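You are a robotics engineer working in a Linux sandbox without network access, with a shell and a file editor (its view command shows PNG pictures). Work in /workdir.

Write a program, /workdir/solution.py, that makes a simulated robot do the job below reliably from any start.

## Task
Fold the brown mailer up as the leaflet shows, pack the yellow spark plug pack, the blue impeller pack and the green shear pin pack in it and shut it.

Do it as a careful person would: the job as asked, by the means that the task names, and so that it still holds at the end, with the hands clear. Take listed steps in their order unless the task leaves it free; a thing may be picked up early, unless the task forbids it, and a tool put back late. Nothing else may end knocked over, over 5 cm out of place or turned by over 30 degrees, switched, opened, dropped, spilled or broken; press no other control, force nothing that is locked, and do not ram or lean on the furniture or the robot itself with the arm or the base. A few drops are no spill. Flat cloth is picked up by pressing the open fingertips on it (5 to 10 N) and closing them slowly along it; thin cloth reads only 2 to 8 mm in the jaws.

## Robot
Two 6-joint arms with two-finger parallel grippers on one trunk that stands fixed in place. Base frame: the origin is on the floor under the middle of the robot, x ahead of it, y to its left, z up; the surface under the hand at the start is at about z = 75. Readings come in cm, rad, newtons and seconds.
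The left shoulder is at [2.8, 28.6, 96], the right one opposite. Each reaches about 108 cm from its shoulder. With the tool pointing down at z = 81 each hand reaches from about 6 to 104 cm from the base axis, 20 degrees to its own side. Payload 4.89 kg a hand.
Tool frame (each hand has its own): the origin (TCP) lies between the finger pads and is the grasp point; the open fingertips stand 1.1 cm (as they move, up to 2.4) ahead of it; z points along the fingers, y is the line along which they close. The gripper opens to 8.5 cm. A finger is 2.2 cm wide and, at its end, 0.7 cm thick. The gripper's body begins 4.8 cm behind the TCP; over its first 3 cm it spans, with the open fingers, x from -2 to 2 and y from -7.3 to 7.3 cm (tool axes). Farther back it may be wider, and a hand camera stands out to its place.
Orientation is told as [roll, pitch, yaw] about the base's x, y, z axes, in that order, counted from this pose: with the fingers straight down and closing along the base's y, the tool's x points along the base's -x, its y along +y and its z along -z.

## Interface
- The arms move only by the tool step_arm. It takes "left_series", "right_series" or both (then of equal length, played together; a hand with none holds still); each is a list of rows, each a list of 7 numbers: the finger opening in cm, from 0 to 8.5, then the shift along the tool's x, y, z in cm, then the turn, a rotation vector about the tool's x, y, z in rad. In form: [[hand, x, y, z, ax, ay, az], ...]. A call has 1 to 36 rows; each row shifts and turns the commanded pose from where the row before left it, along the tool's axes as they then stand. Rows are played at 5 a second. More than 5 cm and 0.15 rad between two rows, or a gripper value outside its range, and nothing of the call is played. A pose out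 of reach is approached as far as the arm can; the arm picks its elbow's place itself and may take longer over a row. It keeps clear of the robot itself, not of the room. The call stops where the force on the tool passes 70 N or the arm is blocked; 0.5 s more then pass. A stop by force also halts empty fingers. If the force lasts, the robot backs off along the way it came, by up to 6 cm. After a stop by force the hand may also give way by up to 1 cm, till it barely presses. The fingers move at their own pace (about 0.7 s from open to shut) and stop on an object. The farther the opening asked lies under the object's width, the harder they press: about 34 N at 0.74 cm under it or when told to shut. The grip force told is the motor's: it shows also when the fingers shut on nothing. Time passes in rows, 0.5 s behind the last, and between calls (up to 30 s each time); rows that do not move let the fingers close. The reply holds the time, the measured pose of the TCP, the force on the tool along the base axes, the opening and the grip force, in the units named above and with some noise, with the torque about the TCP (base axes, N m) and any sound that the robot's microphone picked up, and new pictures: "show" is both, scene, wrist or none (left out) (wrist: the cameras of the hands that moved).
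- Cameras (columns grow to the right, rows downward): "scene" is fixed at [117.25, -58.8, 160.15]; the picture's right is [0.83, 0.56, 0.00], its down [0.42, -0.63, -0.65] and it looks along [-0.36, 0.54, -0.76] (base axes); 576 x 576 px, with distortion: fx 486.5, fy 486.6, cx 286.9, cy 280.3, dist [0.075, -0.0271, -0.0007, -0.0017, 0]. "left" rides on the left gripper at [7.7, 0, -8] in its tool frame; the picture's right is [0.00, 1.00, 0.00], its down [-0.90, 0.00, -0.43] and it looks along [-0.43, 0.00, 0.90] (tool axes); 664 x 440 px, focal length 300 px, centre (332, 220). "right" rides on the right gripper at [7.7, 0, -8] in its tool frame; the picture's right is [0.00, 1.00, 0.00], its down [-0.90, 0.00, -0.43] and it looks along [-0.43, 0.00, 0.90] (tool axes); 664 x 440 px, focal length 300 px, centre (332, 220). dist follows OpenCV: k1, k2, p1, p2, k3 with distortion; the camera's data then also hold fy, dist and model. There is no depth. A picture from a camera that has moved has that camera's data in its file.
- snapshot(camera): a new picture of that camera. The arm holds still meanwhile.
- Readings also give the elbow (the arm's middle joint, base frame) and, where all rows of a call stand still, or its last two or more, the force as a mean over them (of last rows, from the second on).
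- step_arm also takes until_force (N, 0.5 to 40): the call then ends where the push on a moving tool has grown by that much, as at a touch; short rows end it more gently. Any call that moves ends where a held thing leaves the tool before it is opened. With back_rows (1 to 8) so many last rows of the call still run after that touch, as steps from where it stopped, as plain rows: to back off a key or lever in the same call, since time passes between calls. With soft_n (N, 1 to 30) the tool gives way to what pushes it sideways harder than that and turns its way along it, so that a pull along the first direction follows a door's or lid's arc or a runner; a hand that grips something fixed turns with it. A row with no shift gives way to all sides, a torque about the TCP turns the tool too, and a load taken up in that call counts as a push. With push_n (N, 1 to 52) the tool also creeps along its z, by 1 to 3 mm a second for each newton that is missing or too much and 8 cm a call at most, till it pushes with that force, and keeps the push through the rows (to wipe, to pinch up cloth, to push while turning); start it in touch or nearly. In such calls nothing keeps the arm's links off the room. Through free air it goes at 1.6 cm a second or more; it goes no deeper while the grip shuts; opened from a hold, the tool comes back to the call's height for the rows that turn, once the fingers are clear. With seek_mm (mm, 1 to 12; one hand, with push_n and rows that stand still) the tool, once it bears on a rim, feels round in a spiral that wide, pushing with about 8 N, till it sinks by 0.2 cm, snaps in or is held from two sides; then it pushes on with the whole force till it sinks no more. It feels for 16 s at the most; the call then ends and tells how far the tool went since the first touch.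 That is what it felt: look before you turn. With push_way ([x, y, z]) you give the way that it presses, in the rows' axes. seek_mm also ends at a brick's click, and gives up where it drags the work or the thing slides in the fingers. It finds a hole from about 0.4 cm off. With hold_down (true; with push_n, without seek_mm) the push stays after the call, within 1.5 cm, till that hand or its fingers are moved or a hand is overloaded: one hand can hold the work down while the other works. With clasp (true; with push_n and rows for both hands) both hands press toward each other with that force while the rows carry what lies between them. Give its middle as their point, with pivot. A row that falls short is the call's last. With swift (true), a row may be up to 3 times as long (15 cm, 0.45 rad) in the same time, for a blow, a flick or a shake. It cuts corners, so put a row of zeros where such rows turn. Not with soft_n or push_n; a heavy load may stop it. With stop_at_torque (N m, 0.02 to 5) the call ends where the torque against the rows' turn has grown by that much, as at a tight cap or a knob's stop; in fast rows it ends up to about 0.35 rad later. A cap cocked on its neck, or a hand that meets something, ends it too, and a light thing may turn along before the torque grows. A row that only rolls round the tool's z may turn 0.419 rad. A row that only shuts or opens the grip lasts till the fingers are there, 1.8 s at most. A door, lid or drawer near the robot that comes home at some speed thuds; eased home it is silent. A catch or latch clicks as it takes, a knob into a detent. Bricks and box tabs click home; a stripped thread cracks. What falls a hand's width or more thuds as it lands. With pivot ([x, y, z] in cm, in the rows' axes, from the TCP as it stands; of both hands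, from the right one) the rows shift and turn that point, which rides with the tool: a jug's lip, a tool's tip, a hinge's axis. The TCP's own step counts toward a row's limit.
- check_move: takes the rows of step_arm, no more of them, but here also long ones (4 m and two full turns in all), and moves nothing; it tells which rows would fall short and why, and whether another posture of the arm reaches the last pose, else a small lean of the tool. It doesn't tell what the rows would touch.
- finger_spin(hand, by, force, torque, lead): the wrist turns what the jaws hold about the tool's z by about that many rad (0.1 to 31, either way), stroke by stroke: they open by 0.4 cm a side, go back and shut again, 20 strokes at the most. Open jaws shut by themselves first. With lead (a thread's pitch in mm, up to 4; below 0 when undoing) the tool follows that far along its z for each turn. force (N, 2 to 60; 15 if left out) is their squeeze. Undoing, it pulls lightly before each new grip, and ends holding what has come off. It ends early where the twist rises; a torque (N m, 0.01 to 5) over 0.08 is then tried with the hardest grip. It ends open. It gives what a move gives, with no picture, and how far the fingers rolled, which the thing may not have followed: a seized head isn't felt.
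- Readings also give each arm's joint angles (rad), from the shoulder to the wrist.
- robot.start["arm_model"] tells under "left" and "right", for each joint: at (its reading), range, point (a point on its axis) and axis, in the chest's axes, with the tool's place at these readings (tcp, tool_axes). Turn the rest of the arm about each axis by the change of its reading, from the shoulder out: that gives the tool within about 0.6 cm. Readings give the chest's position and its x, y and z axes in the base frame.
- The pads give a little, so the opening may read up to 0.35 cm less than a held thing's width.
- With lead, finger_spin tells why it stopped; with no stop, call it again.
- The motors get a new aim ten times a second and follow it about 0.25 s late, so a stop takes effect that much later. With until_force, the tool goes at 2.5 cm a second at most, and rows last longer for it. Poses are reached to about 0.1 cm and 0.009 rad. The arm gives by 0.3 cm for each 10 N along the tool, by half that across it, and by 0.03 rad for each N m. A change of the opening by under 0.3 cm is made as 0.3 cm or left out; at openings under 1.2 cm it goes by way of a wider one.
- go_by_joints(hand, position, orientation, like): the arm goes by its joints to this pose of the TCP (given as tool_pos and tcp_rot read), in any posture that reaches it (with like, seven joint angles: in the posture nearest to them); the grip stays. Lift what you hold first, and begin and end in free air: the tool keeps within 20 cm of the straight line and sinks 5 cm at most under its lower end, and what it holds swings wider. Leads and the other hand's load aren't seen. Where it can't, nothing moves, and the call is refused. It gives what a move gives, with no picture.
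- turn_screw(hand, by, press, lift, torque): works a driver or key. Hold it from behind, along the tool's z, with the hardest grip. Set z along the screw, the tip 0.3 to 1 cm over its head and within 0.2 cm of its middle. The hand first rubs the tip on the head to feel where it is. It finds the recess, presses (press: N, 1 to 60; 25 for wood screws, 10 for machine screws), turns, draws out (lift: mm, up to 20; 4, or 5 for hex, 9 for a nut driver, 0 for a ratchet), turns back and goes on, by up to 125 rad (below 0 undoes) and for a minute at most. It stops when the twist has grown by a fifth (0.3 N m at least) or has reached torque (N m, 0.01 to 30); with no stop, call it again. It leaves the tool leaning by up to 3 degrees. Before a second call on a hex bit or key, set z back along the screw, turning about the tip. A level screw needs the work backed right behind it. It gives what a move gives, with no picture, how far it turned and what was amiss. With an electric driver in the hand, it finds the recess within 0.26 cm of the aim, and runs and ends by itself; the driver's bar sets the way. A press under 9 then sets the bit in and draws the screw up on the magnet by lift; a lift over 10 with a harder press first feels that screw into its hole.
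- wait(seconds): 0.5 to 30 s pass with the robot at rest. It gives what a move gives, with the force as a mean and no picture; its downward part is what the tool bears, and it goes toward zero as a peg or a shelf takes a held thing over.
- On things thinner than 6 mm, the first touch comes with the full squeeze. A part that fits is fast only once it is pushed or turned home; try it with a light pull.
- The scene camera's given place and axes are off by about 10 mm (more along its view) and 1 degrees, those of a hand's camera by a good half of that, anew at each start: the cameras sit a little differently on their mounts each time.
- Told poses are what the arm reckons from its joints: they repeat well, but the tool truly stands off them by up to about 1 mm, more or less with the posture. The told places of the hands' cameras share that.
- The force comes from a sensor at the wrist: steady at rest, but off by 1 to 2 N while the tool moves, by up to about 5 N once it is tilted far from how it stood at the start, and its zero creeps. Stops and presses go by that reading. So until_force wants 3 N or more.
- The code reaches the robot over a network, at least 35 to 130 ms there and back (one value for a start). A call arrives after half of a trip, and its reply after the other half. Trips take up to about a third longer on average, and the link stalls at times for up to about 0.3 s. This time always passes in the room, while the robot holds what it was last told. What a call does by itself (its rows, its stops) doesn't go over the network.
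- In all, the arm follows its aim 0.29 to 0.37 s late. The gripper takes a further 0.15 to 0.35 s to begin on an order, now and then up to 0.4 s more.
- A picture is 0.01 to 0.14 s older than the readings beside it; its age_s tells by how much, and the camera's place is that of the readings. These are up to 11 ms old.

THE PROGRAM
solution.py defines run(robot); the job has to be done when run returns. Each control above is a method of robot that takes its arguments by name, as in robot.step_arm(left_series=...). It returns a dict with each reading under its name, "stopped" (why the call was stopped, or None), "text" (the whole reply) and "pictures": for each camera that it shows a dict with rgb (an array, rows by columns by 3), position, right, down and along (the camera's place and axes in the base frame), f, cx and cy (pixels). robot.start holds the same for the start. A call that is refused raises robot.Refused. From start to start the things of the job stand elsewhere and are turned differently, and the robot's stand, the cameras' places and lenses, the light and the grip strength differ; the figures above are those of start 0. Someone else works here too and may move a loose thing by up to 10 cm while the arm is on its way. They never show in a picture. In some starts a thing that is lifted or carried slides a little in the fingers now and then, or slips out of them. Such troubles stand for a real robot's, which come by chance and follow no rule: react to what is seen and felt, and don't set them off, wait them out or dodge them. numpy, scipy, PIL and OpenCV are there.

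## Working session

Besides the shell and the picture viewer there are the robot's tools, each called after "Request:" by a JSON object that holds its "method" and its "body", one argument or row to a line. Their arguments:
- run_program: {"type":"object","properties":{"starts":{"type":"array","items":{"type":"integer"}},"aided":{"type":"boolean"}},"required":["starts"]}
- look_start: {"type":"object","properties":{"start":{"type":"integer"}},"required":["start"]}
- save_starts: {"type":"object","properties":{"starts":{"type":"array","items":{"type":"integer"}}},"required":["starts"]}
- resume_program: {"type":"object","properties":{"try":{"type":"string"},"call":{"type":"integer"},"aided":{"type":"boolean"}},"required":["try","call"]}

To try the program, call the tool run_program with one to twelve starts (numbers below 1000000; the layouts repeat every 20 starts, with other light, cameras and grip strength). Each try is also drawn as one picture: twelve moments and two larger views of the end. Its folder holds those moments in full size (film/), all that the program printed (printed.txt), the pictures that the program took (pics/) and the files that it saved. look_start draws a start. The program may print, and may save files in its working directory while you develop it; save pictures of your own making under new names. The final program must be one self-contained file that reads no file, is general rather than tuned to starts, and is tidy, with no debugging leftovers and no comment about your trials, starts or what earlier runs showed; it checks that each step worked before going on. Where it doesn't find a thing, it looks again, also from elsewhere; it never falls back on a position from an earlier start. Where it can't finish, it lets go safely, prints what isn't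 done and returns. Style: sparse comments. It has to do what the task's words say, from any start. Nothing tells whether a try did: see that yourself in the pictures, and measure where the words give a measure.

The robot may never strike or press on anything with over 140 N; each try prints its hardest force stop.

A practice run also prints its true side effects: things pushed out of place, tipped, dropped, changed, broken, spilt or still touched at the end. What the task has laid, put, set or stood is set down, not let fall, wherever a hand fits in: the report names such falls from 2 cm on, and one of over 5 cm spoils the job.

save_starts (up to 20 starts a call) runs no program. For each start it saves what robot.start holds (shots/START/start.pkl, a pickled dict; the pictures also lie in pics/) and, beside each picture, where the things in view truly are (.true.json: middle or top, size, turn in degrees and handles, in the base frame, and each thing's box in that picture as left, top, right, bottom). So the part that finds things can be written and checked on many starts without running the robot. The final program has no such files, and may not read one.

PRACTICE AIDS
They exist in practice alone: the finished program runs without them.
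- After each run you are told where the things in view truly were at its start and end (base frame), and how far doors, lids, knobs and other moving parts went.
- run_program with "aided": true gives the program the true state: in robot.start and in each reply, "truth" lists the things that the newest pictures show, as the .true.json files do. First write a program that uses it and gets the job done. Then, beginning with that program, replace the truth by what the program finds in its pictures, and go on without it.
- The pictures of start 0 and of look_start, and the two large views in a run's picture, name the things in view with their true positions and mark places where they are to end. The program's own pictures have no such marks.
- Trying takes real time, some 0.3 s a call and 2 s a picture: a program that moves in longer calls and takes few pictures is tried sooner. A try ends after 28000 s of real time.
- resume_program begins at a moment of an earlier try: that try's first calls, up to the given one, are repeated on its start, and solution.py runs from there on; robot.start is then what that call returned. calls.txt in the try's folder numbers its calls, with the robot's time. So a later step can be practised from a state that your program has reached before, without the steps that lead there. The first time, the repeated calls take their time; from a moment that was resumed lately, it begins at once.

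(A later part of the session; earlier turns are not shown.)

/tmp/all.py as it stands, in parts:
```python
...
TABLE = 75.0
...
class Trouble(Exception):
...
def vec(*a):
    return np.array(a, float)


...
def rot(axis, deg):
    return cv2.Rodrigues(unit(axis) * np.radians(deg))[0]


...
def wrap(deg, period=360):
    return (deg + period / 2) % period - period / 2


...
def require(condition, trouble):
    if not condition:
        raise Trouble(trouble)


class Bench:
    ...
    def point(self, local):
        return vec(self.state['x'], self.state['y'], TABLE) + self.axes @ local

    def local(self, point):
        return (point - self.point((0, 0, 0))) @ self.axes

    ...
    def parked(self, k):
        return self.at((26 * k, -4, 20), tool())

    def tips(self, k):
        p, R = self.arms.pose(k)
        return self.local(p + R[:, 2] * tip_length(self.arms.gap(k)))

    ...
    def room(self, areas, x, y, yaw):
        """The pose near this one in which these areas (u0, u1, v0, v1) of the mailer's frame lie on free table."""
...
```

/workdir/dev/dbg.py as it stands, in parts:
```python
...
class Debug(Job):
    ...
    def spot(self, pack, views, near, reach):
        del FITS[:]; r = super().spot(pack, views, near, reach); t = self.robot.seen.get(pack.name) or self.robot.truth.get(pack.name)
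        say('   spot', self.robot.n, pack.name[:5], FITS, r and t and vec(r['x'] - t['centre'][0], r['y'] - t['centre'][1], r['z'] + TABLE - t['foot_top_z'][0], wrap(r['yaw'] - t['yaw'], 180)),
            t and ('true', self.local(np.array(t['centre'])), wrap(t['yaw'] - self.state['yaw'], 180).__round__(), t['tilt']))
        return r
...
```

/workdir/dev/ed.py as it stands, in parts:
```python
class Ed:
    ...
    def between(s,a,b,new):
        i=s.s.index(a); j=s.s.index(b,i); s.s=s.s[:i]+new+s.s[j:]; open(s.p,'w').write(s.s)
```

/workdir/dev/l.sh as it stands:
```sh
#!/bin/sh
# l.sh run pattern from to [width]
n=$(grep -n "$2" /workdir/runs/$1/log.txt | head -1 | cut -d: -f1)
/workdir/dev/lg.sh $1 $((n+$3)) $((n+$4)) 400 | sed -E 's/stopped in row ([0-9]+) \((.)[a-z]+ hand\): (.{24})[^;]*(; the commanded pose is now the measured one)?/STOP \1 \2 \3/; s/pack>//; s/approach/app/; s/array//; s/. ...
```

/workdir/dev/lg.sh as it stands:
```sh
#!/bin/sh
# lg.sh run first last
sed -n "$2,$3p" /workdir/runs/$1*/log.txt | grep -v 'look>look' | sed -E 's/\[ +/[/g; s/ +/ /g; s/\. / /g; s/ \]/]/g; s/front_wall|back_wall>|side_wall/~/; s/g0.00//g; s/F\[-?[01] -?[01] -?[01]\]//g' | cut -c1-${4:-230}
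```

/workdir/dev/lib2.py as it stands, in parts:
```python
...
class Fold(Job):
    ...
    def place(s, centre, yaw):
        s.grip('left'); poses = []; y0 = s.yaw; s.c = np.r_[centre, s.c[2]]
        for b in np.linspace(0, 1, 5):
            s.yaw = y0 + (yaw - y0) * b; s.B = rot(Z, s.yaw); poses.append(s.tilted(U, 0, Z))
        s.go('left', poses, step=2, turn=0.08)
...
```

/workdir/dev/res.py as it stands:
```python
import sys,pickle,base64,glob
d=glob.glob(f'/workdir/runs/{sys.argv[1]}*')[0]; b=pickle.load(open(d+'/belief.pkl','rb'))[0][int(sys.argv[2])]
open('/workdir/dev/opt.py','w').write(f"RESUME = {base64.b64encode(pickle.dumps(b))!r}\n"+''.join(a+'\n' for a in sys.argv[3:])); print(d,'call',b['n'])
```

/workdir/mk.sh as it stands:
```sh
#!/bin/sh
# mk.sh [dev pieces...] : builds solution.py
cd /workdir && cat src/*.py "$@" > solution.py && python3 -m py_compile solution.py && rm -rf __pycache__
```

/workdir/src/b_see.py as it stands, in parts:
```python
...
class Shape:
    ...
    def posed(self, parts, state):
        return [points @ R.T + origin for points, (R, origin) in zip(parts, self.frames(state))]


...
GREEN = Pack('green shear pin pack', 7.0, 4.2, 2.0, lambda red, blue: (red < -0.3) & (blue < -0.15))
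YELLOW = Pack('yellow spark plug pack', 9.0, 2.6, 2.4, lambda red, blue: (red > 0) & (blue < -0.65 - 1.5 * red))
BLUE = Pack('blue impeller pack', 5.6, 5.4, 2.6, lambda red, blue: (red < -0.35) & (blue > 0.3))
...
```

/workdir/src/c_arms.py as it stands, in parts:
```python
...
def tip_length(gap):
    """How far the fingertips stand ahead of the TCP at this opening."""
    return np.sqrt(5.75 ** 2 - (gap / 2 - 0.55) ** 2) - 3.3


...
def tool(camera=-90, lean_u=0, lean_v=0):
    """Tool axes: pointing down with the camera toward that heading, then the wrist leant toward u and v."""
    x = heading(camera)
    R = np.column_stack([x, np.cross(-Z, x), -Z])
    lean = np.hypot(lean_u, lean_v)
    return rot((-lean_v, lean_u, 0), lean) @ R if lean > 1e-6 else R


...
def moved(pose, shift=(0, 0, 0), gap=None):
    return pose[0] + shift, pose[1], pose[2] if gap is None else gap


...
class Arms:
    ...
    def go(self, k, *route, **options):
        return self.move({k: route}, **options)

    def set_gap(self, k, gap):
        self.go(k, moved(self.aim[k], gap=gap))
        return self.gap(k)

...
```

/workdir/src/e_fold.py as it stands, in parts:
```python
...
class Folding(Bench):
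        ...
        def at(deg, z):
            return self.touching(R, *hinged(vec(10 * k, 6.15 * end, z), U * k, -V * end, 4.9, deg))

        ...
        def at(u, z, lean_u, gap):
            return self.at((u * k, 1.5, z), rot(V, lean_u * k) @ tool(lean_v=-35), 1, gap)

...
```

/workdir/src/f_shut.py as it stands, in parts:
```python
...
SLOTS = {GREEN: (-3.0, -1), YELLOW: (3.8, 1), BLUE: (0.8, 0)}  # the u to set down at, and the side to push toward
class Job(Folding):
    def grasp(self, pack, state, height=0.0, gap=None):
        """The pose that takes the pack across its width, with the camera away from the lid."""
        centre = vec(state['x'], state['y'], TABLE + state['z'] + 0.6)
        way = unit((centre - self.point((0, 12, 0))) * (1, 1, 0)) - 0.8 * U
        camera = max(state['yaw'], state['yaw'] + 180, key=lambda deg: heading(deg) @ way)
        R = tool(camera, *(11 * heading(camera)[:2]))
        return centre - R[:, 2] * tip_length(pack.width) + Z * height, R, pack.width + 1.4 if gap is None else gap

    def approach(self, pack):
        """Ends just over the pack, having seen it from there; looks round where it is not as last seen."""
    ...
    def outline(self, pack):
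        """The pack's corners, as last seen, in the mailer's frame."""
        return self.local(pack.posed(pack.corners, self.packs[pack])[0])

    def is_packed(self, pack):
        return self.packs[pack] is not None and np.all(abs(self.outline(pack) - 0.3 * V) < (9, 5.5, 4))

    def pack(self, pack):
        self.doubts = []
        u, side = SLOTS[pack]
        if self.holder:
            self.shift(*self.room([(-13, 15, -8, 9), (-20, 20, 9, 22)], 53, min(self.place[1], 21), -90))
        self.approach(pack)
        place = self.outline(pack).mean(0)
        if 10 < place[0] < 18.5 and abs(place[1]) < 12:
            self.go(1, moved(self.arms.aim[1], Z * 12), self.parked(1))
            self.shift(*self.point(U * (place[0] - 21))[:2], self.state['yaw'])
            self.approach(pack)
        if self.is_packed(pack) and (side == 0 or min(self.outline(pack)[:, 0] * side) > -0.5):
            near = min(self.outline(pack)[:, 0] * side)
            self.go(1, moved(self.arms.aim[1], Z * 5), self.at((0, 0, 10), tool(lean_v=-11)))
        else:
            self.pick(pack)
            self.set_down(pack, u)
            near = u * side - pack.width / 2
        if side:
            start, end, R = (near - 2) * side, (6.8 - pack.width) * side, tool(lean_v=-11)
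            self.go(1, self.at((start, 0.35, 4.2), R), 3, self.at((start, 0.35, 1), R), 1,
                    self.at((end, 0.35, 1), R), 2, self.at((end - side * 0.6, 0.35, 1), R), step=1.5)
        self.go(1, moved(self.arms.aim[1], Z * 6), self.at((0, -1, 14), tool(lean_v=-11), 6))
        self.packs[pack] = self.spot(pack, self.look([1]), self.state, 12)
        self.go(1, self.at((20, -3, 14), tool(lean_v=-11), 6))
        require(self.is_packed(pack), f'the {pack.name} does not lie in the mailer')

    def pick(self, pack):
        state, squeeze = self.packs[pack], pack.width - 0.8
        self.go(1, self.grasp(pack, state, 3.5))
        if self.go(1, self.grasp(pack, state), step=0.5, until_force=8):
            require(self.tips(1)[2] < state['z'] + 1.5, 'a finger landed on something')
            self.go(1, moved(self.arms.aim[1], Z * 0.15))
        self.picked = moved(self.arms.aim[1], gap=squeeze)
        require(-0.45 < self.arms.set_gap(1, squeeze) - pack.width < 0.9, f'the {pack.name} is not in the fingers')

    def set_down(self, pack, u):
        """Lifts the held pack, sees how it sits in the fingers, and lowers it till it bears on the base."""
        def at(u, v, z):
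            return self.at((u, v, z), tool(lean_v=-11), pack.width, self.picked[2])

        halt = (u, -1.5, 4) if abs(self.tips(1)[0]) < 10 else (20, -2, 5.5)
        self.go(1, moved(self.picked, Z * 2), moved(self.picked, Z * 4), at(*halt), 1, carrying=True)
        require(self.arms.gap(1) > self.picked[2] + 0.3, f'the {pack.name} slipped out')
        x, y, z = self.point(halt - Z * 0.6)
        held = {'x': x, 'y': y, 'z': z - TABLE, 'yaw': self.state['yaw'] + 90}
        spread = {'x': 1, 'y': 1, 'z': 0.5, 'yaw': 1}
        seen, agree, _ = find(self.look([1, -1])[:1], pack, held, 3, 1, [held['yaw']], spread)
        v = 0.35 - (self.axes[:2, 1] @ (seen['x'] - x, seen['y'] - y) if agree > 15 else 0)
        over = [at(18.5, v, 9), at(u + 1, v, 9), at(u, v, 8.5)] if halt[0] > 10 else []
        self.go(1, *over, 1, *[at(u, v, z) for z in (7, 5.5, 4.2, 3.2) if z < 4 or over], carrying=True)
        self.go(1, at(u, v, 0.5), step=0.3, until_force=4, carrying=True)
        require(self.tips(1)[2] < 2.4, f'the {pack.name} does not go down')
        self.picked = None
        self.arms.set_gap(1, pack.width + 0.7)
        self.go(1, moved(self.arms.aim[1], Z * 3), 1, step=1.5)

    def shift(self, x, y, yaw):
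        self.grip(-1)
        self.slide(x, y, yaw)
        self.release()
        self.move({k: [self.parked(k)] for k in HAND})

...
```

```bash
cd /workdir && dev/l.sh 060_start52 "== 6" 1 40 170; dev/l.sh 054_start53 "== 7" 8 40 150 | grep -v withdraw
```

```text
190 375s app R[30.47 -1.4 13.73]g5.64 | RfrontE=90 RbackE=90 Router=90 Rtop=80 Rinner=99 LfrontE=90 Louter=90 Ltop=90 x=52.7 y=20.9 yaw=-90.6 
 spot 191 green [(66, 1.0), (66, 1.0), (64, 0.98), (30, 0.71), (65, 1.0)] [0.05 0.19 -0.01 -0.41] (([28.09, -3.35, 1.9]), 2, 0)
192 376s app R[27.93 -3.36 13.74]g5.64 | 
 spot 193 green [(64, 1.0), (64, 1.0), (64, 1.0), (5, 0.13), (64, 1.0)] [0.07 0.21 0.02 -0.19] (([28.09, -3.35, 1.9]), 2, 0)
194 378s app R[27.94 -3.39 6.81]g5.64 | 
 spot 195 green [(62, 0.98), (62, 0.98), (62, 0.98), (25, 0.68), (62, 0.98)] [0.11 0.22 -0.04 0.02] (([28.09, -3.35, 1.9]), 2, 0)
 spot 195 yello [(4, 0.17), (0, 0.0), (0, 0.0), (29, 0.59), (38, 0.76)] [-0.02 0.18 -0.13 0.32] (([31.96, -16.53, 2.1]), 5, 0)
 spot 195 blue [(52, 1.0), (45, 0.73), (48, 0.77), (52, 1.0), (52, 1.0)] [0.1 0.24 -0.1 0.43] (([31.32, -9.53, 2.2]), 5, 0)
196 380s app>make_room R[27.87 -3.68 3.89] | 
197 382s app>make_room R[27.87 -3.65 3.05] | STOP 7 r the force on the tool ch; the commanded pose now lies on the row's line, as far along as the tool got
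198 384s app>make_room R[27.86 -1.83 6.07] | 
199 386s app R[27.98 -3.29 6.75]g5.64 | 
 spot 200 green [(63, 1.0), (64, 1.0), (64, 1.0), (25, 0.68), (64, 1.0)] [0.1 0.23 -0.03 -0.04] (([28.09, -3.15, 1.9]), 2, 0)
 spot 200 yello [(3, 0.25), (1, 0.05), (2, 0.2), (38, 0.76), (37, 0.74)] [-0.06 0.19 -0.13 0.39] (([31.96, -16.53, 2.1]), 5, 0)
 spot 200 blue [(52, 1.0), (44, 0.71), (52, 1.0), (45, 0.73), (52, 1.0)] [0.07 0.25 -0.1 0.56] (([31.32, -9.53, 2.2]), 5, 0)
201 388s app>make_room R[27.96 -3.51 3.86] | 
202 390s app>make_room R[27.96 -3.51 3.06] | STOP 7 r the force on the tool ch; the commanded pose now lies on the row's line, as far along as the tool got
203 392s app>make_room R[27.89 -1.68 6.05] | 
204 394s app R[27.92 -3.04 6.69]F[1 2 1]g5.64 | 
 spot 205 green [(64, 1.0), (63, 1.0), (64, 1.0), (26, 0.67), (64, 1.0)] [0.1 0.13 -0.05 0.08] (([27.99, -2.95, 1.9]), 2, 0)
 spot 205 yello [(3, 0.38), (4, 0.16), (1, 0.12), (2, 0.09), (3, 0.33)] None (([31.96, -16.53, 2.1]), 5, 0)
 spot 205 blue [(52, 1.0), (52, 1.0), (43, 0.69), (46, 0.74), (52, 1.0)] [0.09 0.24 -0.12 0.44] (([31.32, -9.53, 2.2]), 5, 0)
206 395s pick R[27.9 -2.84 5.19]g5.64 | 
207 397s pick R[27.93 -2.86 1.68]g5.64 | 
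208 399s pick>set_gap R[27.88 -2.87 1.45]g4.20 | 
209 403s set_down R[20.03 -1.95 5.42]g4.20 | front=90 back=89 
 look 212 [(116, 0.97)] {'x': 0.15, 'y': 0.05, 'yaw': 0.3}
213 408s set_down R[-3.03 0.27 3.12]g4.20 | LbackE=90 Linner=90 
214 410s set_down R[-3.03 0.31 0.89]g4.20 | STOP 9 r the force on the tool ch; the commanded pose now lies on the row's line, as far along as the tool got
215 411s set_down>set_gap R[-3.03 0.29 1.01]g4.92 | 
216 412s set_down R[-3.02 0.27 3.99]g4.92 | 
217 416s pack R[-1.97 0.33 0.93] | 
218 418s pack R[0.07 -1.02 13.97]g6.04 | 
 look 220 [(143, 1.0)] {'Ltop': -7.2, 'Linner': 7.1, 'x': 0.22, 'y': 0.01, 'yaw': 0.5}
 spot 220 green [(64, 1.0), (65, 1.0), (64, 1.0), (7, 0.16), (64, 1.0)] [0.17 -0.07 0 0.41] (([-6.02, -0.1 , 1.3]), -89, 0)
221 421s pack R[20.11 -2.91 13.96]g6.04 | 
end {'front': 90.2, 'back': 89.3, 'lid': 0.6, 'flap': -0.8, 'RfrontE': 89.6, 'RbackE': 89.5, 'Rwing': 0.0, 'Router': 89.6, 'Rtop': 80.3, 'Rinner': 98.9, 'LfrontE': 89.5, 
204 401s set_down R[20.04 -1.99 5.53]g2.60 | 
 look 207 [(134, 0.98)] {'x': 0.09, 'y': 0.06, 'yaw': -0.3}
208 404s set_down R[5.59 0.42 8.95]g1.72 | STOP 6 r the held thing left the  heard: thud
TROUBLE 7 208 STOP 6 r the held thing left the 
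 look 216 [(193, 0.99)] {'x': 0.16, 'y': 0.12, 'yaw': -0.3}
217 415s app R[36.4 18.47 13.44]F[-2 -1 -1]g3.99 | 
 spot 218 yello [(0, 0.0), (0, 0.0), (0, 0.0), (0, 0.0), (0, 0.0)] None (([13.71, 0.31, 1.2]), 89, 0)
219 419s app R[23.99 0.01 21.9] | 
 spot 220 yello [(63, 0.95), (63, 0.95), (63, 0.95), (0, 0.0), (64, 0.97)] [0.08 0.09 0.02 0.36] (([13.71, 0.31, 1.2]), 89, 0)
221 422s app R[13.61 0.34 12.72]g3.99 | 
 spot 222 yello [(63, 0.93), (0, 0.0), (0, 0.0), (0, 0.0), (63, 0.93)] [0.04 0.12 0.01 0.2] (([13.71, 0.31, 1.2]), 89, 0)
223 424s app R[13.59 0.39 5.94]F[0 1 6]g3.99 | 
 spot 224 yello [(51, 0.82), (0, 0.0), (0, 0.0), (0, 0.0), (52, 0.83)] [0.01 0.11 -0.06 0.16] (([13.71, 0.31, 1.2]), 89, 0)
225 426s pack R[26 -4.02 19.94] | 
226 429s shift>grip L[-15.98 -6.26 14.02]g3.99 | 
 look 228 [(152, 0.95)] {'x': 0.07, 'y': 0.04, 'yaw': 0.3}
229 431s shift>grip L[-6.77 -6.32 10.04]g3.99 | 
230 433s shift>grip>clasp L[-4.48 -6.17 3.03]g3.99 | 
231 435s shift>grip>clasp>set_gap L[-4.42 -6.16 2.86]g0.27 | 
232 436s shift>slide L[-4.47 -6.16 2.87]g0.27 | x=53.0 y=27.4 
233 438s shift>release>set_gap L[-4.51 -6.16 2.98]g3.49 | 
234 439s shift>release L[-6.89 -6.14 9.56]g3.49 | 
235 442s shift R[25.97 -4.01 19.93] L[-26.07 -3.99 19.96] | 
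236 444s app R[20.96 0.3 12.62]g3.99 | 
 spot 237 yello [(58, 0.89), (0, 0.0), (0, 0.0), (0, 0.0), (58, 0.91)] [0.04 0.15 -0 0.08] (([21.11, 0.31, 1.2]), 89, 0)
```

```bash
cd /workdir && python3 - <<'EOF'
import sys; sys.path.insert(0,'dev'); from ed import Ed
e=Ed('f_shut.py')
e("                self.go(1, moved(self.arms.aim[1], away * 1.8), 1, moved(self.arms.aim[1], away * 1.8 + Z * 3), step=0.6)\n",
  "                route = [moved(self.arms.aim[1], away * by + Z * z) for by, z in ((0, -0.25), (1.8, -0.25), (1.8, 3))]\n                self.go(1, *route, step=0.5)\n")
e.between("        place = self.outline(pack).mean(0)\n","        if self.is_packed(pack) and (side","")
e("            over = self.grasp(pack, state, 5 if near else 12)\n",
'''            u, v, _ = self.local(vec(state['x'], state['y'], TABLE))
            if 10 < u < 18.5 and abs(v) < 12:
                self.go(1, moved(self.arms.aim[1], Z * 8), self.parked(1))
                self.shift(*self.point(U * (u - 21))[:2], self.state['yaw'])
                near = False
            over = self.grasp(pack, state, 5 if near else 12)
''')
EOF
sed -n '/def approach/,/def make_room/p' src/f_shut.py; ./mk.sh dev/dbg.py dev/opt.py
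```

```text
    def approach(self, pack):
        """Ends just over the pack, having seen it from there; looks round where it is not as last seen."""
        lookouts = [(24, 0), (38, 8), (38, -10), (4, -3)]
        state, near = self.packs[pack], 0
        for _ in range(12):
            if state is None:
                require(lookouts, f'the {pack.name} is not in sight')
                self.go(1, moved(self.arms.aim[1], Z * 6), self.at((*lookouts.pop(0), 22), tool(lean_v=-11)), 2)
                x, y, _ = self.arms.aim[1][0]
                state, near = self.spot(pack, [self.arms.view('right')], {'x': x, 'y': y, 'z': 0}, 36), 0
                continue
            u, v, _ = self.local(vec(state['x'], state['y'], TABLE))
            if 10 < u < 18.5 and abs(v) < 12:
                self.go(1, moved(self.arms.aim[1], Z * 8), self.parked(1))
                self.shift(*self.point(U * (u - 21))[:2], self.state['yaw'])
                near = False
            over = self.grasp(pack, state, 5 if near else 12)
            self.go(1, moved(self.arms.aim[1], Z * max(0, over[0][2] - self.arms.aim[1][0][2])), over, 2)
            view = self.arms.view('right')
            seen = self.packs[pack] = self.spot(pack, [view], state, 13)
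            stays = False
            if seen:
                turned = wrap(seen['yaw'] - state['yaw'], 90 if pack.length - pack.width < 0.5 else 180)
                seen['yaw'] = state['yaw'] + turned
                stays = max(abs(seen['x'] - state['x']), abs(seen['y'] - state['y']), abs(turned) / 8) < 1.5
            if stays and near and (self.is_packed(pack) or not self.make_room(pack, view)):
                return
            state, near = seen, stays
        raise Trouble(f'the {pack.name} does not lie still')

    def make_room(self, pack, view):
```

Request:
{"method": "resume_program", "body": {
  "try": "054_start52",
  "call": 189,
  "aided": true
}}

```text
start 52: the program ran to its end; ended at 418 s after 31 calls; force stops 0; side effects: none; picture: runs/061_start52/film.png
truly, at the start (base frame, cm): brown mailer middle [51.5, 23.4, 75.1], turned -44.0 degrees; yellow spark plug pack middle [36.2, -10.9, 77.1], turned 95.0 degrees; brown mailer inside top [51.8, 23.7, 75.3], turned -44.0 degrees; blue impeller pack middle [43.2, -10.3, 77.2], turned 95.0 degrees; green shear pin pack middle [51.2, -9.5, 76.9], turned 95.0 degrees; brown mailer front wall middle [45.1, 16.7, 75.1], turned to 0.0 degrees (shut 90.0, open 0.0); brown mailer back wall middle [58.0, 30.1, 75.1], turned to -0.0 degrees (shut 90.0, open 0.0); brown mailer left outer wall middle [41.8, 32.7, 75.1], turned to 0.0 degrees (shut 90.0, open 0.0); spares board middle [44.7, -10.1, 75.4], turned 95.0 degrees; brown mailer left front ear middle [36.0, 25.6, 75.1], turned to -0.0 degrees (shut 90.0, open 0.0); brown mailer left back ear middle [48.7, 38.8, 75.1], turned to 0.0 degrees (shut 90.0, open 0.0); brown mailer right outer wall middle [61.3, 14.0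, 75.1], turned to 0.0 degrees (shut 90.0, open 0.0); mailer leaflet middle [89.6, 7.0, 88.3], turned -106.0 degrees; brown mailer left wall top middle [39.3, 35.2, 75.1], turned to 0.0 degrees (shut 90.0, open 0.0); used spark plug middle [66.0, -49.5, 79.4], turned 180.0 degrees; brown mailer right front ear middle [54.3, 7.9, 75.1], turned to -0.0 degrees (shut 90.0, open 0.0)
truly, at the end (base frame, cm): brown mailer middle [52.8, 20.9, 75.1], turned -90.0 degrees; brown mailer inside top [53.2, 20.9, 75.3], turned -90.0 degrees; blue impeller pack middle [43.2, -10.2, 77.2], turned 95.0 degrees; green shear pin pack middle [52.9, 26.9, 76.3], turned 1.0 degrees; brown mailer right lid wing middle [58.9, 9.3, 87.5], turned to 0.0 degrees (shut 90.0, open 0.0); brown mailer right wall top middle [52.7, 10.9, 81.5], turned to 80.3 degrees (shut 90.0, open 0.0); brown mailer right outer wall middle [52.7, 10.5, 78.3], turned to 89.6 degrees (shut 90.0, open 0.0); brown mailer right inner wall middle [52.7, 11.2, 78.5], turned to 98.9 degrees (shut 90.0, open 0.0); brown mailer right back ear middle [56.1, 10.8, 78.2], turned to 89.5 degrees (shut 90.0, open 0.0); spares board middle [44.7, -10.1, 75.4], turned 95.0 degrees; brown mailer left lid wing middle [59.0, 32.4, 87.5], turned to 1.2 degrees (shut 90.0, open 0.0); brown mailer lid middle [59.0, 20.8, 87.4], turned to 0.6 degrees (shut 90.0, open 0.0); brown mailer tuck flap middle [59.1, 20.8, 96.2], turned to -0.8 degrees (shut 90.0, open 0.0); brown mailer left wall top middle [52.8, 30.9, 81.5], turned to 89.5 degrees (shut 90.0, open 0.0); brown mailer front wall middle [46.6, 20.9, 78.3], turned to 90.2 degrees (shut 90.0, open 0.0); brown mailer left outer wall middle [52.8, 31.2, 78.3], turned to 89.6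 degrees (shut 90.0, open 0.0)
truly, parts that move: brown mailer front wall turns from 90 (shut) to 0 (open) degrees: 0 at the start, 0 to 90.2 on the way, 90.2 at the end; brown mailer back wall turns from 90 (shut) to 0 (open) degrees: -0 at the start, -0 to 89.3 on the way, 89.3 at the end; brown mailer left outer wall turns from 90 (shut) to 0 (open) degrees: 0 at the start, 0 to 89.6 on the way, 89.6 at the end; brown mailer left front ear turns from 90 (shut) to 0 (open) degrees: -0 at the start, -0 to 89.5 on the way, 89.5 at the end; brown mailer left back ear turns from 90 (shut) to 0 (open) degrees: 0 at the start, 0 to 89.5 on the way, 89.5 at the end; brown mailer right outer wall turns from 90 (shut) to 0 (open) degrees: 0 at the start, 0 to 89.6 on the way, 89.6 at the end; brown mailer left wall top turns from 90 (shut) to 0 (open) degrees: 0 at the start, 0 to 89.5 on the way, 89.5 at the end; brown mailer right front ear turns from 90 (shut) to 0 (open) degrees: -0 at the start, -0 to -0 on the way, -0 at the end
end 7 418
```

```bash
cd /workdir && dev/l.sh 061_start52 "== 6" 6 24 130 | grep -v -E "yello|blue"; dev/l.sh 054_start54 "== 8" 8 34 150 | grep -v withdraw
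```

```text
 spot 195 green [(64, 0.97), (64, 0.97), (61, 0.97), (26, 0.68), (64, 0.97)] [0.09 0.22 -0.03 -0.02] (([28.09, -3.35, 1.9]), 2, 0)
196 380s app>make_room R[27.91 -3.71 3.87] | front=90 
197 382s app>make_room R[27.93 -3.72 3.05] | STOP 7 r the force on the tool ch; the commanded pose now lies on the row's line, as 
198 385s app>make_room R[27.9 -1.9 6.09] | 
199 387s app R[27.89 -3.19 6.77]g5.64 | 
 spot 200 green [(63, 0.97), (47, 0.73), (63, 0.97), (6, 0.14), (63, 0.97)] [0.02 0.19 -0.03 -0.01] (([27.98, -1.55, 1.9]), 2, 0)
201 388s app R[27.87 -1.5 13.75]g5.64 | 
 spot 202 green [(65, 1.0), (65, 1.0), (66, 1.0), (5, 0.11), (66, 1.0)] [0.03 0.15 0.01 0.12] (([27.98, -1.55, 1.9]), 2, 0)
203 390s app R[27.85 -1.54 6.77]g5.64 | 
 spot 204 green [(63, 1.0), (63, 1.0), (64, 1.0), (6, 0.13), (63, 1.0)] [0.06 0.18 -0.04 0.03] (([27.98, -1.55, 1.9]), 2, 0)
205 391s pick R[27.84 -1.45 5.27]g5.64 | 
206 393s pick R[27.83 -1.48 1.75]g5.64 | 
207 396s pick>set_gap R[27.78 -1.49 1.51]g4.20 | 
208 399s set_down R[20.02 -2.02 5.57]g4.20 | back=89 
232 436s set_down R[30.88 3 5.26]g4.59 | STOP 7 r the held thing left the 
TROUBLE 8 232 STOP 7 r the held thing left the 
 look 240 [(186, 0.98)] {'Ltop': -4.2, 'Linner': 4.3, 'x': 0.02, 'y': 0.07, 'yaw': 0.1}
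241 448s app R[41.86 8 13.7]g6.85 | 
 spot 242 blue [(56, 0.93), (57, 0.93), (57, 0.93), (57, 0.93), (58, 0.95)] [0.01 0.07 -0.01 0.2] (([38.79, 6.45, 2.2]), -32, 0)
243 449s app R[38.78 6.36 13.81]F[0 0 2]g6.85 | 
 spot 244 blue [(49, 0.96), (45, 0.88), (41, 0.84), (45, 0.9), (49, 0.96)] [-0.05 0.09 -0.03 0.49] (([38.79, 6.45, 2.2]), -32, 0)
245 451s app R[38.75 6.29 6.78]F[-1 0 2]g6.85 | 
 spot 246 blue [(50, 0.98), (40, 0.75), (33, 0.65), (27, 0.53), (50, 0.98)] [0.01 0.07 -0.09 0.34] (([38.79, 6.45, 2.2]), -32, 0)
247 452s pick R[38.79 6.39 5.2]F[0 0 2]g6.85 | 
248 454s pick R[38.78 6.39 1.74]g6.85 | 
249 457s pick>set_gap R[38.73 6.41 1.4]g5.27 | 
250 460s set_down R[20.01 -2.02 5.45]g5.27 | 
 look 253 [(117, 0.92)] {'Router': 4.3, 'Ltop': -4.2, 'x': -0.04, 'y': 0.04, 'yaw': -0.3}
254 464s set_down R[0.78 0.42 3.13]g5.27 | 
255 467s set_down R[0.8 0.39 0.84]F[0 0 2]g5.27 | STOP 9 r the force on the tool ch; the commanded pose now lies on the row's line, as far along as th
256 468s set_down>set_gap R[0.81 0.36 1.03]g6.17 | 
257 470s set_down R[0.82 0.34 3.99]g6.17 | 
258 471s pack R[0.02 -1.02 13.96]g6.17 | 
```

```bash
cd /workdir && python3 dev/res.py 054_start43 6 'LAST=7' 'FIX=False' 'TRIES=3' && cat >> dev/opt.py <<'EOF'
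_sd=Job.set_down; DROP=[1]
def sd(self,pack,u):
    if not DROP: return _sd(self,pack,u)
    DROP.pop(); at=lambda u,v,z: self.at((u,v,z),tool(lean_v=-11),pack.width,self.picked[2])
    self.go(1,moved(self.picked,Z*4),at(18.5,.35,9),at(u+3,.35,8.7),2,carrying=True); self.picked=None; self.arms.set_gap(1,pack.width+1.5); raise Trouble('dropped on purpose')
Job.set_down=sd
EOF
./mk.sh dev/dbg.py dev/opt.py
```

```text
/workdir/runs/054_start43 call 164
```

Request:
{"method": "resume_program", "body": {
  "try": "054_start43",
  "call": 164,
  "aided": true
}}

```text
start 43: the program ran to its end; ended at 404 s after 45 calls; force stops 0; side effects: none; picture: runs/062_start43/film.png
truly, at the start (base frame, cm): brown mailer middle [52.9, 18.7, 75.1], turned -90.0 degrees; yellow spark plug pack middle [45.0, -23.7, 77.1], turned 94.0 degrees; brown mailer inside top [53.3, 18.7, 75.3], turned -90.0 degrees; blue impeller pack middle [51.9, -23.2, 77.2], turned 94.0 degrees; green shear pin pack middle [59.9, -22.6, 76.9], turned 94.0 degrees; spares board middle [53.4, -23.1, 75.4], turned 94.0 degrees; brown mailer left back ear middle [62.0, 31.5, 75.1], turned to 0.0 degrees (shut 90.0, open 0.0); brown mailer left lid wing middle [71.4, 30.3, 75.1], turned to 0.0 degrees (shut 90.0, open 0.0); brown mailer back wall middle [62.2, 18.7, 75.1], turned to -0.0 degrees (shut 90.0, open 0.0); brown mailer lid middle [71.4, 18.8, 75.1], turned to 0.0 degrees (shut 90.0, open 0.0); brown mailer left outer wall middle [52.8, 32.2, 75.1], turned to 0.0 degrees (shut 90.0, open 0.0); brown mailer tuck flap middle [80.1, 18.9, 75.1], turned to -0.0 degrees (shut 90.0, open 0.0); brown mailer left wall top middle [52.8, 35.7, 75.1], turned to 0.0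 degrees (shut 90.0, open 0.0); brown mailer left inner wall middle [52.8, 39.1, 75.1], turned to 0.0 degrees (shut 90.0, open 0.0); brown mailer right lid wing middle [71.5, 7.3, 75.1], turned to 0.0 degrees (shut 90.0, open 0.0); brown mailer right back ear middle [62.2, 6.0, 75.1], turned to 0.0 degrees (shut 90.0, open 0.0)
truly, at the end (base frame, cm): brown mailer middle [52.9, 17.9, 75.1], turned -90.0 degrees; yellow spark plug pack middle [45.0, -23.7, 77.1], turned 94.0 degrees; brown mailer inside top [53.3, 17.9, 75.3], turned -90.0 degrees; blue impeller pack middle [51.9, -23.2, 77.2], turned 94.0 degrees; green shear pin pack middle [53.4, 23.7, 76.3], turned 1.0 degrees; brown mailer right lid wing middle [59.2, 6.3, 87.5], turned to 0.1 degrees (shut 90.0, open 0.0); brown mailer right wall top middle [52.9, 7.8, 81.5], turned to 81.2 degrees (shut 90.0, open 0.0); brown mailer right outer wall middle [52.9, 7.5, 78.3], turned to 89.6 degrees (shut 90.0, open 0.0); brown mailer right inner wall middle [52.9, 8.2, 78.5], turned to 98.1 degrees (shut 90.0, open 0.0); brown mailer left lid wing middle [59.2, 29.4, 87.5], turned to 0.9 degrees (shut 90.0, open 0.0); brown mailer lid middle [59.2, 17.8, 87.4], turned to 0.3 degrees (shut 90.0, open 0.0); brown mailer tuck flap middle [59.3, 17.8, 96.2], turned to -0.8 degrees (shut 90.0, open 0.0); brown mailer left wall top middle [53.0, 27.9, 81.5], turned to 80.3 degrees (shut 90.0, open 0.0); brown mailer front wall middle [46.8, 17.9, 78.3], turned to 89.8 degrees (shut 90.0, open 0.0); brown mailer left outer wall middle [53.0, 28.2, 78.3], turned to 89.6 degrees (shut 90.0, open 0.0); brown mailer back wall middle [59.1, 17.8, 78.3], turned to 89.3 degrees (shut 90.0, open 0.0)
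truly, parts that move: brown mailer left back ear turns from 90 (shut) to 0 (open) degrees: 0 at the start, -25 to 146.8 on the way, 89.5 at the end; brown mailer left lid wing turns from 90 (shut) to 0 (open) degrees: 0 at the start, 0 to 1.2 on the way, 0.9 at the end; brown mailer back wall turns from 90 (shut) to 0 (open) degrees: -0 at the start, -0 to 146.5 on the way, 89.3 at the end; brown mailer lid turns from 90 (shut) to 0 (open) degrees: 0 at the start, 0 to 4.4 on the way, 0.3 at the end; brown mailer left outer wall turns from 90 (shut) to 0 (open) degrees: 0 at the start, 0 to 90.4 on the way, 89.6 at the end; brown mailer tuck flap turns from 90 (shut) to 0 (open) degrees: -0 at the start, -1 to -0 on the way, -0.8 at the end; brown mailer left wall top turns from 90 (shut) to 0 (open) degrees: 0 at the start, -0.5 to 80.4 on the way, 80.3 at the end; brown mailer left inner wall turns from 90 (shut) to 0 (open) degrees: 0 at the start, 0 to 117.3 on the way, 98.9 at the end
TROUBLE 6 177 dropped on purpose
end 7 404
```

```bash
cd /workdir && dev/l.sh 062_start43 "== 6" 12 50 130 | grep -v withdraw
```

```text
174 351s pick R[40.43 6.82 1.75]g5.65 | 
175 353s pick>set_gap R[40.38 6.8 1.5]g4.20 | 
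176 358s sd R[-0.02 0.26 8.74]g4.20 | 
177 359s sd>set_gap R[-0.01 0.2 8.98]g5.67 | 
TROUBLE 6 177 dropped on purpose
 look 185 [(165, 0.94)] {'x': 0.05, 'y': 0.07, 'yaw': -0.3}
186 371s app R[40.34 7.13 13.75]g5.67 | 
 spot 187 green [(0, 0.0), (0, 0.0), (0, 0.0), (0, 0.0), (0, 0.0)] None (([-0.2 , 0.05, 1.3]), 88, 0)
188 375s app R[24.04 -0.04 21.94] | 
 spot 189 green [(65, 1.0), (61, 0.95), (65, 1.0), (12, 0.27), (62, 0.97)] [-0.01 0.08 -0.04 0.3] (([-0.2 , 0.05, 1.3]), 88, 0)
190 378s app R[-0.31 -0.11 13.11]g5.65 | 
 spot 191 green [(64, 0.98), (64, 0.98), (65, 0.98), (8, 0.17), (64, 0.98)] [0 0.05 0.03 0.4] (([-0.2 , 0.05, 1.3]), 88, 0)
192 380s app R[-0.25 -0.12 6.18]g5.65 | 
 spot 193 green [(51, 0.88), (52, 0.88), (52, 0.88), (7, 0.14), (51, 0.88)] [0 0.09 0.09 0.45] (([-0.2 , 0.05, 1.3]), 88, 0)
194 381s pick R[-0.3 -0.06 4.76]g5.67 | 
195 383s pick R[-0.33 -0.14 1.27]g5.65 | 
196 386s pick>set_gap R[-0.32 -0.1 1.04]g4.20 | 
197 387s sd>set_down R[-2.96 -1.64 3.97]g4.20 | 
 look 200 [(138, 0.95)] {'x': 0.02, 'y': -0.08, 'yaw': -0.0}
201 390s sd>set_down R[-2.99 0.36 3.19]g4.20 | 
202 392s sd>set_down R[-3.01 0.39 1.04]F[0 0 2]g4.20 | STOP 9 r the force on the tool ch; the commanded pose now lies on the row's
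203 393s sd>set_down>set_gap R[-3.01 0.36 1.14]g4.88 | 
204 395s sd>set_down R[-2.97 0.36 4.13]g4.88 | 
205 398s pack R[-1.98 0.32 1] | 
206 401s pack R[0.03 -1.01 13.99]g6.00 | 
 look 208 [(154, 1.0)] {'x': 0.01, 'y': 0.03, 'yaw': -0.0}
 spot 208 green [(66, 1.0), (65, 1.0), (66, 1.0), (8, 0.18), (64, 0.98)] [-0.02 0.14 0 0.22] (([-5.81, 0.46, 1.3]), -89, 0)
209 404s pack R[20.09 -2.97 13.99]g6.00 | 
end {'front': 89.8, 'back': 89.3, 'lid': 0.3, 'flap': -0.8, 'RfrontE': 89.5, 'RbackE': 89.5, 'Rwing': 0.1, 'Router': 89.6, 'Rtop':
```

```bash
cd /workdir && sed -i 's/at(u+3,.35,8.7)/at(u,.35,8.7)/' dev/opt.py && ./mk.sh dev/dbg.py dev/opt.py
```

```text
(no output)
```

Request:
{"method": "resume_program", "body": {
  "try": "054_start43",
  "call": 164,
  "aided": true
}}

```text
start 43: the program ran to its end; ended at 392 s after 35 calls; force stops 0; side effects: spares pins pack was dropped, not set down; green shear pin pack was let fall 8 cm into its place; picture: runs/063_start43/film.png
truly, at the start (base frame, cm): brown mailer middle [52.9, 18.7, 75.1], turned -90.0 degrees; yellow spark plug pack middle [45.0, -23.7, 77.1], turned 94.0 degrees; brown mailer inside top [53.3, 18.7, 75.3], turned -90.0 degrees; blue impeller pack middle [51.9, -23.2, 77.2], turned 94.0 degrees; green shear pin pack middle [59.9, -22.6, 76.9], turned 94.0 degrees; spares board middle [53.4, -23.1, 75.4], turned 94.0 degrees; brown mailer left back ear middle [62.0, 31.5, 75.1], turned to 0.0 degrees (shut 90.0, open 0.0); brown mailer left lid wing middle [71.4, 30.3, 75.1], turned to 0.0 degrees (shut 90.0, open 0.0); brown mailer back wall middle [62.2, 18.7, 75.1], turned to -0.0 degrees (shut 90.0, open 0.0); brown mailer lid middle [71.4, 18.8, 75.1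], turned to 0.0 degrees (shut 90.0, open 0.0); brown mailer left outer wall middle [52.8, 32.2, 75.1], turned to 0.0 degrees (shut 90.0, open 0.0); brown mailer tuck flap middle [80.1, 18.9, 75.1], turned to -0.0 degrees (shut 90.0, open 0.0); brown mailer left wall top middle [52.8, 35.7, 75.1], turned to 0.0 degrees (shut 90.0, open 0.0); brown mailer left inner wall middle [52.8, 39.1, 75.1], turned to 0.0 degrees (shut 90.0, open 0.0); brown mailer right lid wing middle [71.5, 7.3, 75.1], turned to 0.0 degrees (shut 90.0, open 0.0); brown mailer right back ear middle [62.2, 6.0, 75.1], turned to 0.0 degrees (shut 90.0, open 0.0)
truly, at the end (base frame, cm): brown mailer middle [52.9, 17.8, 75.1], turned -90.0 degrees; yellow spark plug pack middle [45.0, -23.7, 77.1], turned 94.0 degrees; brown mailer inside top [53.3, 17.8, 75.3], turned -90.0 degrees; blue impeller pack middle [51.9, -23.2, 77.2], turned 94.0 degrees; green shear pin pack middle [53.0, 23.9, 76.3], turned 1.0 degrees; brown mailer right lid wing middle [59.2, 6.3, 87.5], turned to 0.1 degrees (shut 90.0, open 0.0); brown mailer right wall top middle [52.9, 7.8, 81.5], turned to 81.2 degrees (shut 90.0, open 0.0); brown mailer right outer wall middle [52.9, 7.5, 78.3], turned to 89.6 degrees (shut 90.0, open 0.0); brown mailer right inner wall middle [52.9, 8.2, 78.5], turned to 98.1 degrees (shut 90.0, open 0.0); brown mailer left lid wing middle [59.2, 29.4, 87.5], turned to 0.9 degrees (shut 90.0, open 0.0); brown mailer lid middle [59.2, 17.8, 87.4], turned to 0.3 degrees (shut 90.0, open 0.0); brown mailer tuck flap middle [59.3, 17.8, 96.2], turned to -0.8 degrees (shut 90.0, open 0.0); brown mailer left wall top middle [52.9, 27.8, 81.5], turned to 80.3 degrees (shut 90.0, open 0.0);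 brown mailer front wall middle [46.8, 17.8, 78.3], turned to 89.8 degrees (shut 90.0, open 0.0); brown mailer left outer wall middle [52.9, 28.2, 78.3], turned to 89.6 degrees (shut 90.0, open 0.0); brown mailer back wall middle [59.1, 17.8, 78.3], turned to 89.3 degrees (shut 90.0, open 0.0)
truly, parts that move: brown mailer left back ear turns from 90 (shut) to 0 (open) degrees: 0 at the start, 0 to 89.5 on the way, 89.5 at the end; brown mailer left lid wing turns from 90 (shut) to 0 (open) degrees: 0 at the start, 0 to 0.9 on the way, 0.9 at the end; brown mailer back wall turns from 90 (shut) to 0 (open) degrees: -0 at the start, -0 to 89.3 on the way, 89.3 at the end; brown mailer lid turns from 90 (shut) to 0 (open) degrees: 0 at the start, 0 to 0.4 on the way, 0.3 at the end; brown mailer left outer wall turns from 90 (shut) to 0 (open) degrees: 0 at the start, 0 to 89.6 on the way, 89.6 at the end; brown mailer tuck flap turns from 90 (shut) to 0 (open) degrees: -0 at the start, -0.8 to -0 on the way, -0.8 at the end; brown mailer left wall top turns from 90 (shut) to 0 (open) degrees: 0 at the start, 0 to 80.3 on the way, 80.3 at the end; brown mailer left inner wall turns from 90 (shut) to 0 (open) degrees: 0 at the start, 0 to 98.9 on the way, 98.9 at the end
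TROUBLE 6 177 dropped on purpose
end 7 392
```

```bash
cd /workdir && python3 - <<'EOF'
import sys; sys.path.insert(0,'dev'); from ed import Ed
e=Ed('f_shut.py')
e("pack.width + 1.4 if gap is None","pack.width + 1.2 if gap is None")
e.between("            stays = False\n","        self.go(1, moved(self.arms.aim[1], Z * 6), self.at((0, -1, 14)",'''            stays = False
            if seen:
                turned = wrap(seen['yaw'] - state['yaw'], 90 if pack.length - pack.width < 0.5 else 180)
                seen['yaw'] = state['yaw'] + turned
                stays = max(abs(seen['x'] - state['x']), abs(seen['y'] - state['y']), abs(turned) / 8) < 1.5
            way = self.way_to_room(pack, view) if stays else None
            if way is not None:
                self.drag(pack, way)
            elif stays and near:
                return
            state, near = seen, stays and way is None
        raise Trouble(f'the {pack.name} does not lie still')

    def way_to_room(self, pack, view):
        """How the pack has to shift so that no wall or other pack is where a finger has to go; None if not at all."""
        state = self.packs[pack]
        middle, turn = vec(state['x'], state['y'], TABLE), rot(Z, state['yaw'])
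        if np.all(abs(self.local(middle)) < (10, 6, 1)):
            way = vec(SLOTS[pack][0], 0.35, 0) - self.local(middle)
            return None if np.all(abs(way) < (0.45, 1.5, 1)) else self.axes @ way
        for other in list(SLOTS)[list(SLOTS).index(pack) + 1:]:
            seen = self.spot(other, [view], state, 10)
            for along, across, _ in (other.posed(other.samples, seen)[0] - middle) @ turn if seen else []:
                if abs(along) < 1.8 and abs(across) < pack.width / 2 + 2:
                    return -1.8 * np.sign(across) * turn[:, 1]
        return None

    def drag(self, pack, way):
        """Draws the pack along by the fingertips on its top."""
        state, R = self.packs[pack], self.arms.aim[1][1]
        top = vec(state['x'], state['y'], TABLE + state['z'] + pack.height) - R[:, 2] * tip_length(0), R, 0
        self.go(1, moved(top, Z * 6), 2, moved(top, Z * 3), 1)
        self.go(1, moved(top, -Z * 0.7), step=0.25, until_force=4)
        self.go(1, *[moved(self.arms.aim[1], by) for by in (-Z * 0.25, way - Z * 0.25, way + Z * 2)], step=0.5)
        state.update(x=state['x'] + way[0], y=state['y'] + way[1])

    def is_packed(self, pack):
        state = self.packs[pack]
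        return state and np.all(abs(self.local(pack.posed(pack.corners, state)[0]) - 0.3 * V) < (9, 5.5, 4))

    def pack(self, pack):
        self.doubts = []
        u, side = SLOTS[pack]
        if self.holder:
            self.shift(*self.room([(-13, 15, -8, 9), (-20, 20, 9, 22)], 53, min(self.place[1], 21), -90))
        self.approach(pack)
        self.pick(pack)
        self.set_down(pack, u)
        if side:
            start, end, R = u - (pack.width / 2 + 2) * side, (6.8 - pack.width) * side, tool(lean_v=-11)
            self.go(1, self.at((start, 0.35, 4.2), R), 3, self.at((start, 0.35, 1), R), 1,
                    self.at((end, 0.35, 1), R), 2, self.at((end - side * 0.6, 0.35, 1), R), step=1.5)
''')
e("self.tips(1)[2] < state['z'] + 1.5,","self.tips(1)[2] < state['z'] + pack.height - 0.55,")
e("require(self.tips(1)[2] < 2.4,","require(self.tips(1)[2] < 2.6,")
EOF
python3 dev/res.py 054_start43 6 'LAST=9' 'FIX=False' 'TRIES=3' && cat >> dev/opt.py <<'EOF'
_sd=Job.set_down; DROP={GREEN:(6.5,25),YELLOW:(7.2,-15),BLUE:(3.2,10)}
def sd(self,pack,u):
    if pack not in DROP: return _sd(self,pack,u)
    uu,t=DROP.pop(pack); at=lambda u,v,z,t=0: self.at((u,v,z),tool(-90+t,lean_v=-11),pack.width,self.picked[2])
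    self.go(1,moved(self.picked,Z*4),at(18.5,.35,9),at(uu,.35,8.7,t),2,carrying=True); self.picked=None; self.arms.set_gap(1,pack.width+1.5); raise Trouble('dropped on purpose')
Job.set_down=sd
EOF
./mk.sh dev/dbg.py dev/opt.py
```

```text
/workdir/runs/054_start43 call 164
```

Request:
{"method": "resume_program", "body": {
  "try": "054_start43",
  "call": 164,
  "aided": true
}}

```text
start 43: the program ran to its end; ended at 526 s after 107 calls; force stops 0; side effects: spares pins pack was dropped, not set down; green shear pin pack was let fall 8 cm into its place; picture: runs/064_start43/film.png
truly, at the start (base frame, cm): brown mailer middle [52.9, 18.7, 75.1], turned -90.0 degrees; yellow spark plug pack middle [45.0, -23.7, 77.1], turned 94.0 degrees; brown mailer inside top [53.3, 18.7, 75.3], turned -90.0 degrees; blue impeller pack middle [51.9, -23.2, 77.2], turned 94.0 degrees; green shear pin pack middle [59.9, -22.6, 76.9], turned 94.0 degrees; spares board middle [53.4, -23.1, 75.4], turned 94.0 degrees; brown mailer left back ear middle [62.0, 31.5, 75.1], turned to 0.0 degrees (shut 90.0, open 0.0); brown mailer left lid wing middle [71.4, 30.3, 75.1], turned to 0.0 degrees (shut 90.0, open 0.0); brown mailer back wall middle [62.2, 18.7, 75.1], turned to -0.0 degrees (shut 90.0, open 0.0); brown mailer lid middle [71.4, 18.8, 75.1], turned to 0.0 degrees (shut 90.0, open 0.0); brown mailer left outer wall middle [52.8, 32.2, 75.1], turned to 0.0 degrees (shut 90.0, open 0.0); brown mailer tuck flap middle [80.1, 18.9, 75.1], turned to -0.0 degrees (shut 90.0, open 0.0); brown mailer left wall top middle [52.8, 35.7, 75.1], turned to 0.0 degrees (shut 90.0, open 0.0); brown mailer left inner wall middle [52.8, 39.1, 75.1],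 turned to 0.0 degrees (shut 90.0, open 0.0); brown mailer right lid wing middle [71.5, 7.3, 75.1], turned to 0.0 degrees (shut 90.0, open 0.0); brown mailer right back ear middle [62.2, 6.0, 75.1], turned to 0.0 degrees (shut 90.0, open 0.0)
truly, at the end (base frame, cm): brown mailer middle [57.2, 33.3, 75.1], turned -93.0 degrees; yellow spark plug pack middle [45.0, -23.7, 77.1], turned 94.0 degrees; brown mailer inside top [57.6, 33.3, 75.3], turned -93.0 degrees; blue impeller pack middle [51.9, -23.2, 77.2], turned 94.0 degrees; green shear pin pack middle [56.0, 27.2, 76.3], turned 4.0 degrees; brown mailer lid middle [63.4, 32.9, 87.4], turned to -0.0 degrees (shut 90.0, open 0.0); brown mailer right wall top middle [56.6, 23.3, 81.5], turned to 81.2 degrees (shut 90.0, open 0.0); brown mailer right lid wing middle [62.8, 21.4, 87.5], turned to 0.1 degrees (shut 90.0, open 0.0); brown mailer tuck flap middle [63.6, 32.9, 96.2], turned to -0.8 degrees (shut 90.0, open 0.0); brown mailer right inner wall middle [56.6, 23.7, 78.5], turned to 98.1 degrees (shut 90.0, open 0.0); brown mailer right outer wall middle [56.6, 23.0, 78.3], turned to 89.6 degrees (shut 90.0, open 0.0); brown mailer front wall middle [51.0, 33.7, 78.3], turned to 89.8 degrees (shut 90.0, open 0.0); brown mailer back wall middle [63.4, 32.9, 78.3], turned to 89.5 degrees (shut 90.0, open 0.0); brown mailer left wall top middle [57.8, 43.3, 81.5], turned to 80.3 degrees (shut 90.0, open 0.0); brown mailer left lid wing middle [64.1, 44.5, 87.5], turned to 0.9 degrees (shut 90.0, open 0.0); brown mailer left inner wall middle [57.8, 42.9, 78.5], turned to 99.0 degrees (shut 90.0, open 0.0)
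truly, parts that move: brown mailer left back ear turns from 90 (shut) to 0 (open) degrees: 0 at the start, 0 to 89.5 on the way, 89.5 at the end; brown mailer left lid wing turns from 90 (shut) to 0 (open) degrees: 0 at the start, 0 to 0.9 on the way, 0.9 at the end; brown mailer back wall turns from 90 (shut) to 0 (open) degrees: -0 at the start, -0 to 89.5 on the way, 89.5 at the end; brown mailer lid turns from 90 (shut) to 0 (open) degrees: 0 at the start, 0 to 0.4 on the way, -0 at the end; brown mailer left outer wall turns from 90 (shut) to 0 (open) degrees: 0 at the start, 0 to 89.6 on the way, 89.6 at the end; brown mailer tuck flap turns from 90 (shut) to 0 (open) degrees: -0 at the start, -0.8 to -0 on the way, -0.8 at the end; brown mailer left wall top turns from 90 (shut) to 0 (open) degrees: 0 at the start, 0 to 80.3 on the way, 80.3 at the end; brown mailer left inner wall turns from 90 (shut) to 0 (open) degrees: 0 at the start, 0 to 99 on the way, 99 at the end
TROUBLE 6 177 dropped on purpose
TROUBLE 6 221 the green shear pin pack does not lie still
TROUBLE 6 271 the green shear pin pack does not lie still
end 6 526
```

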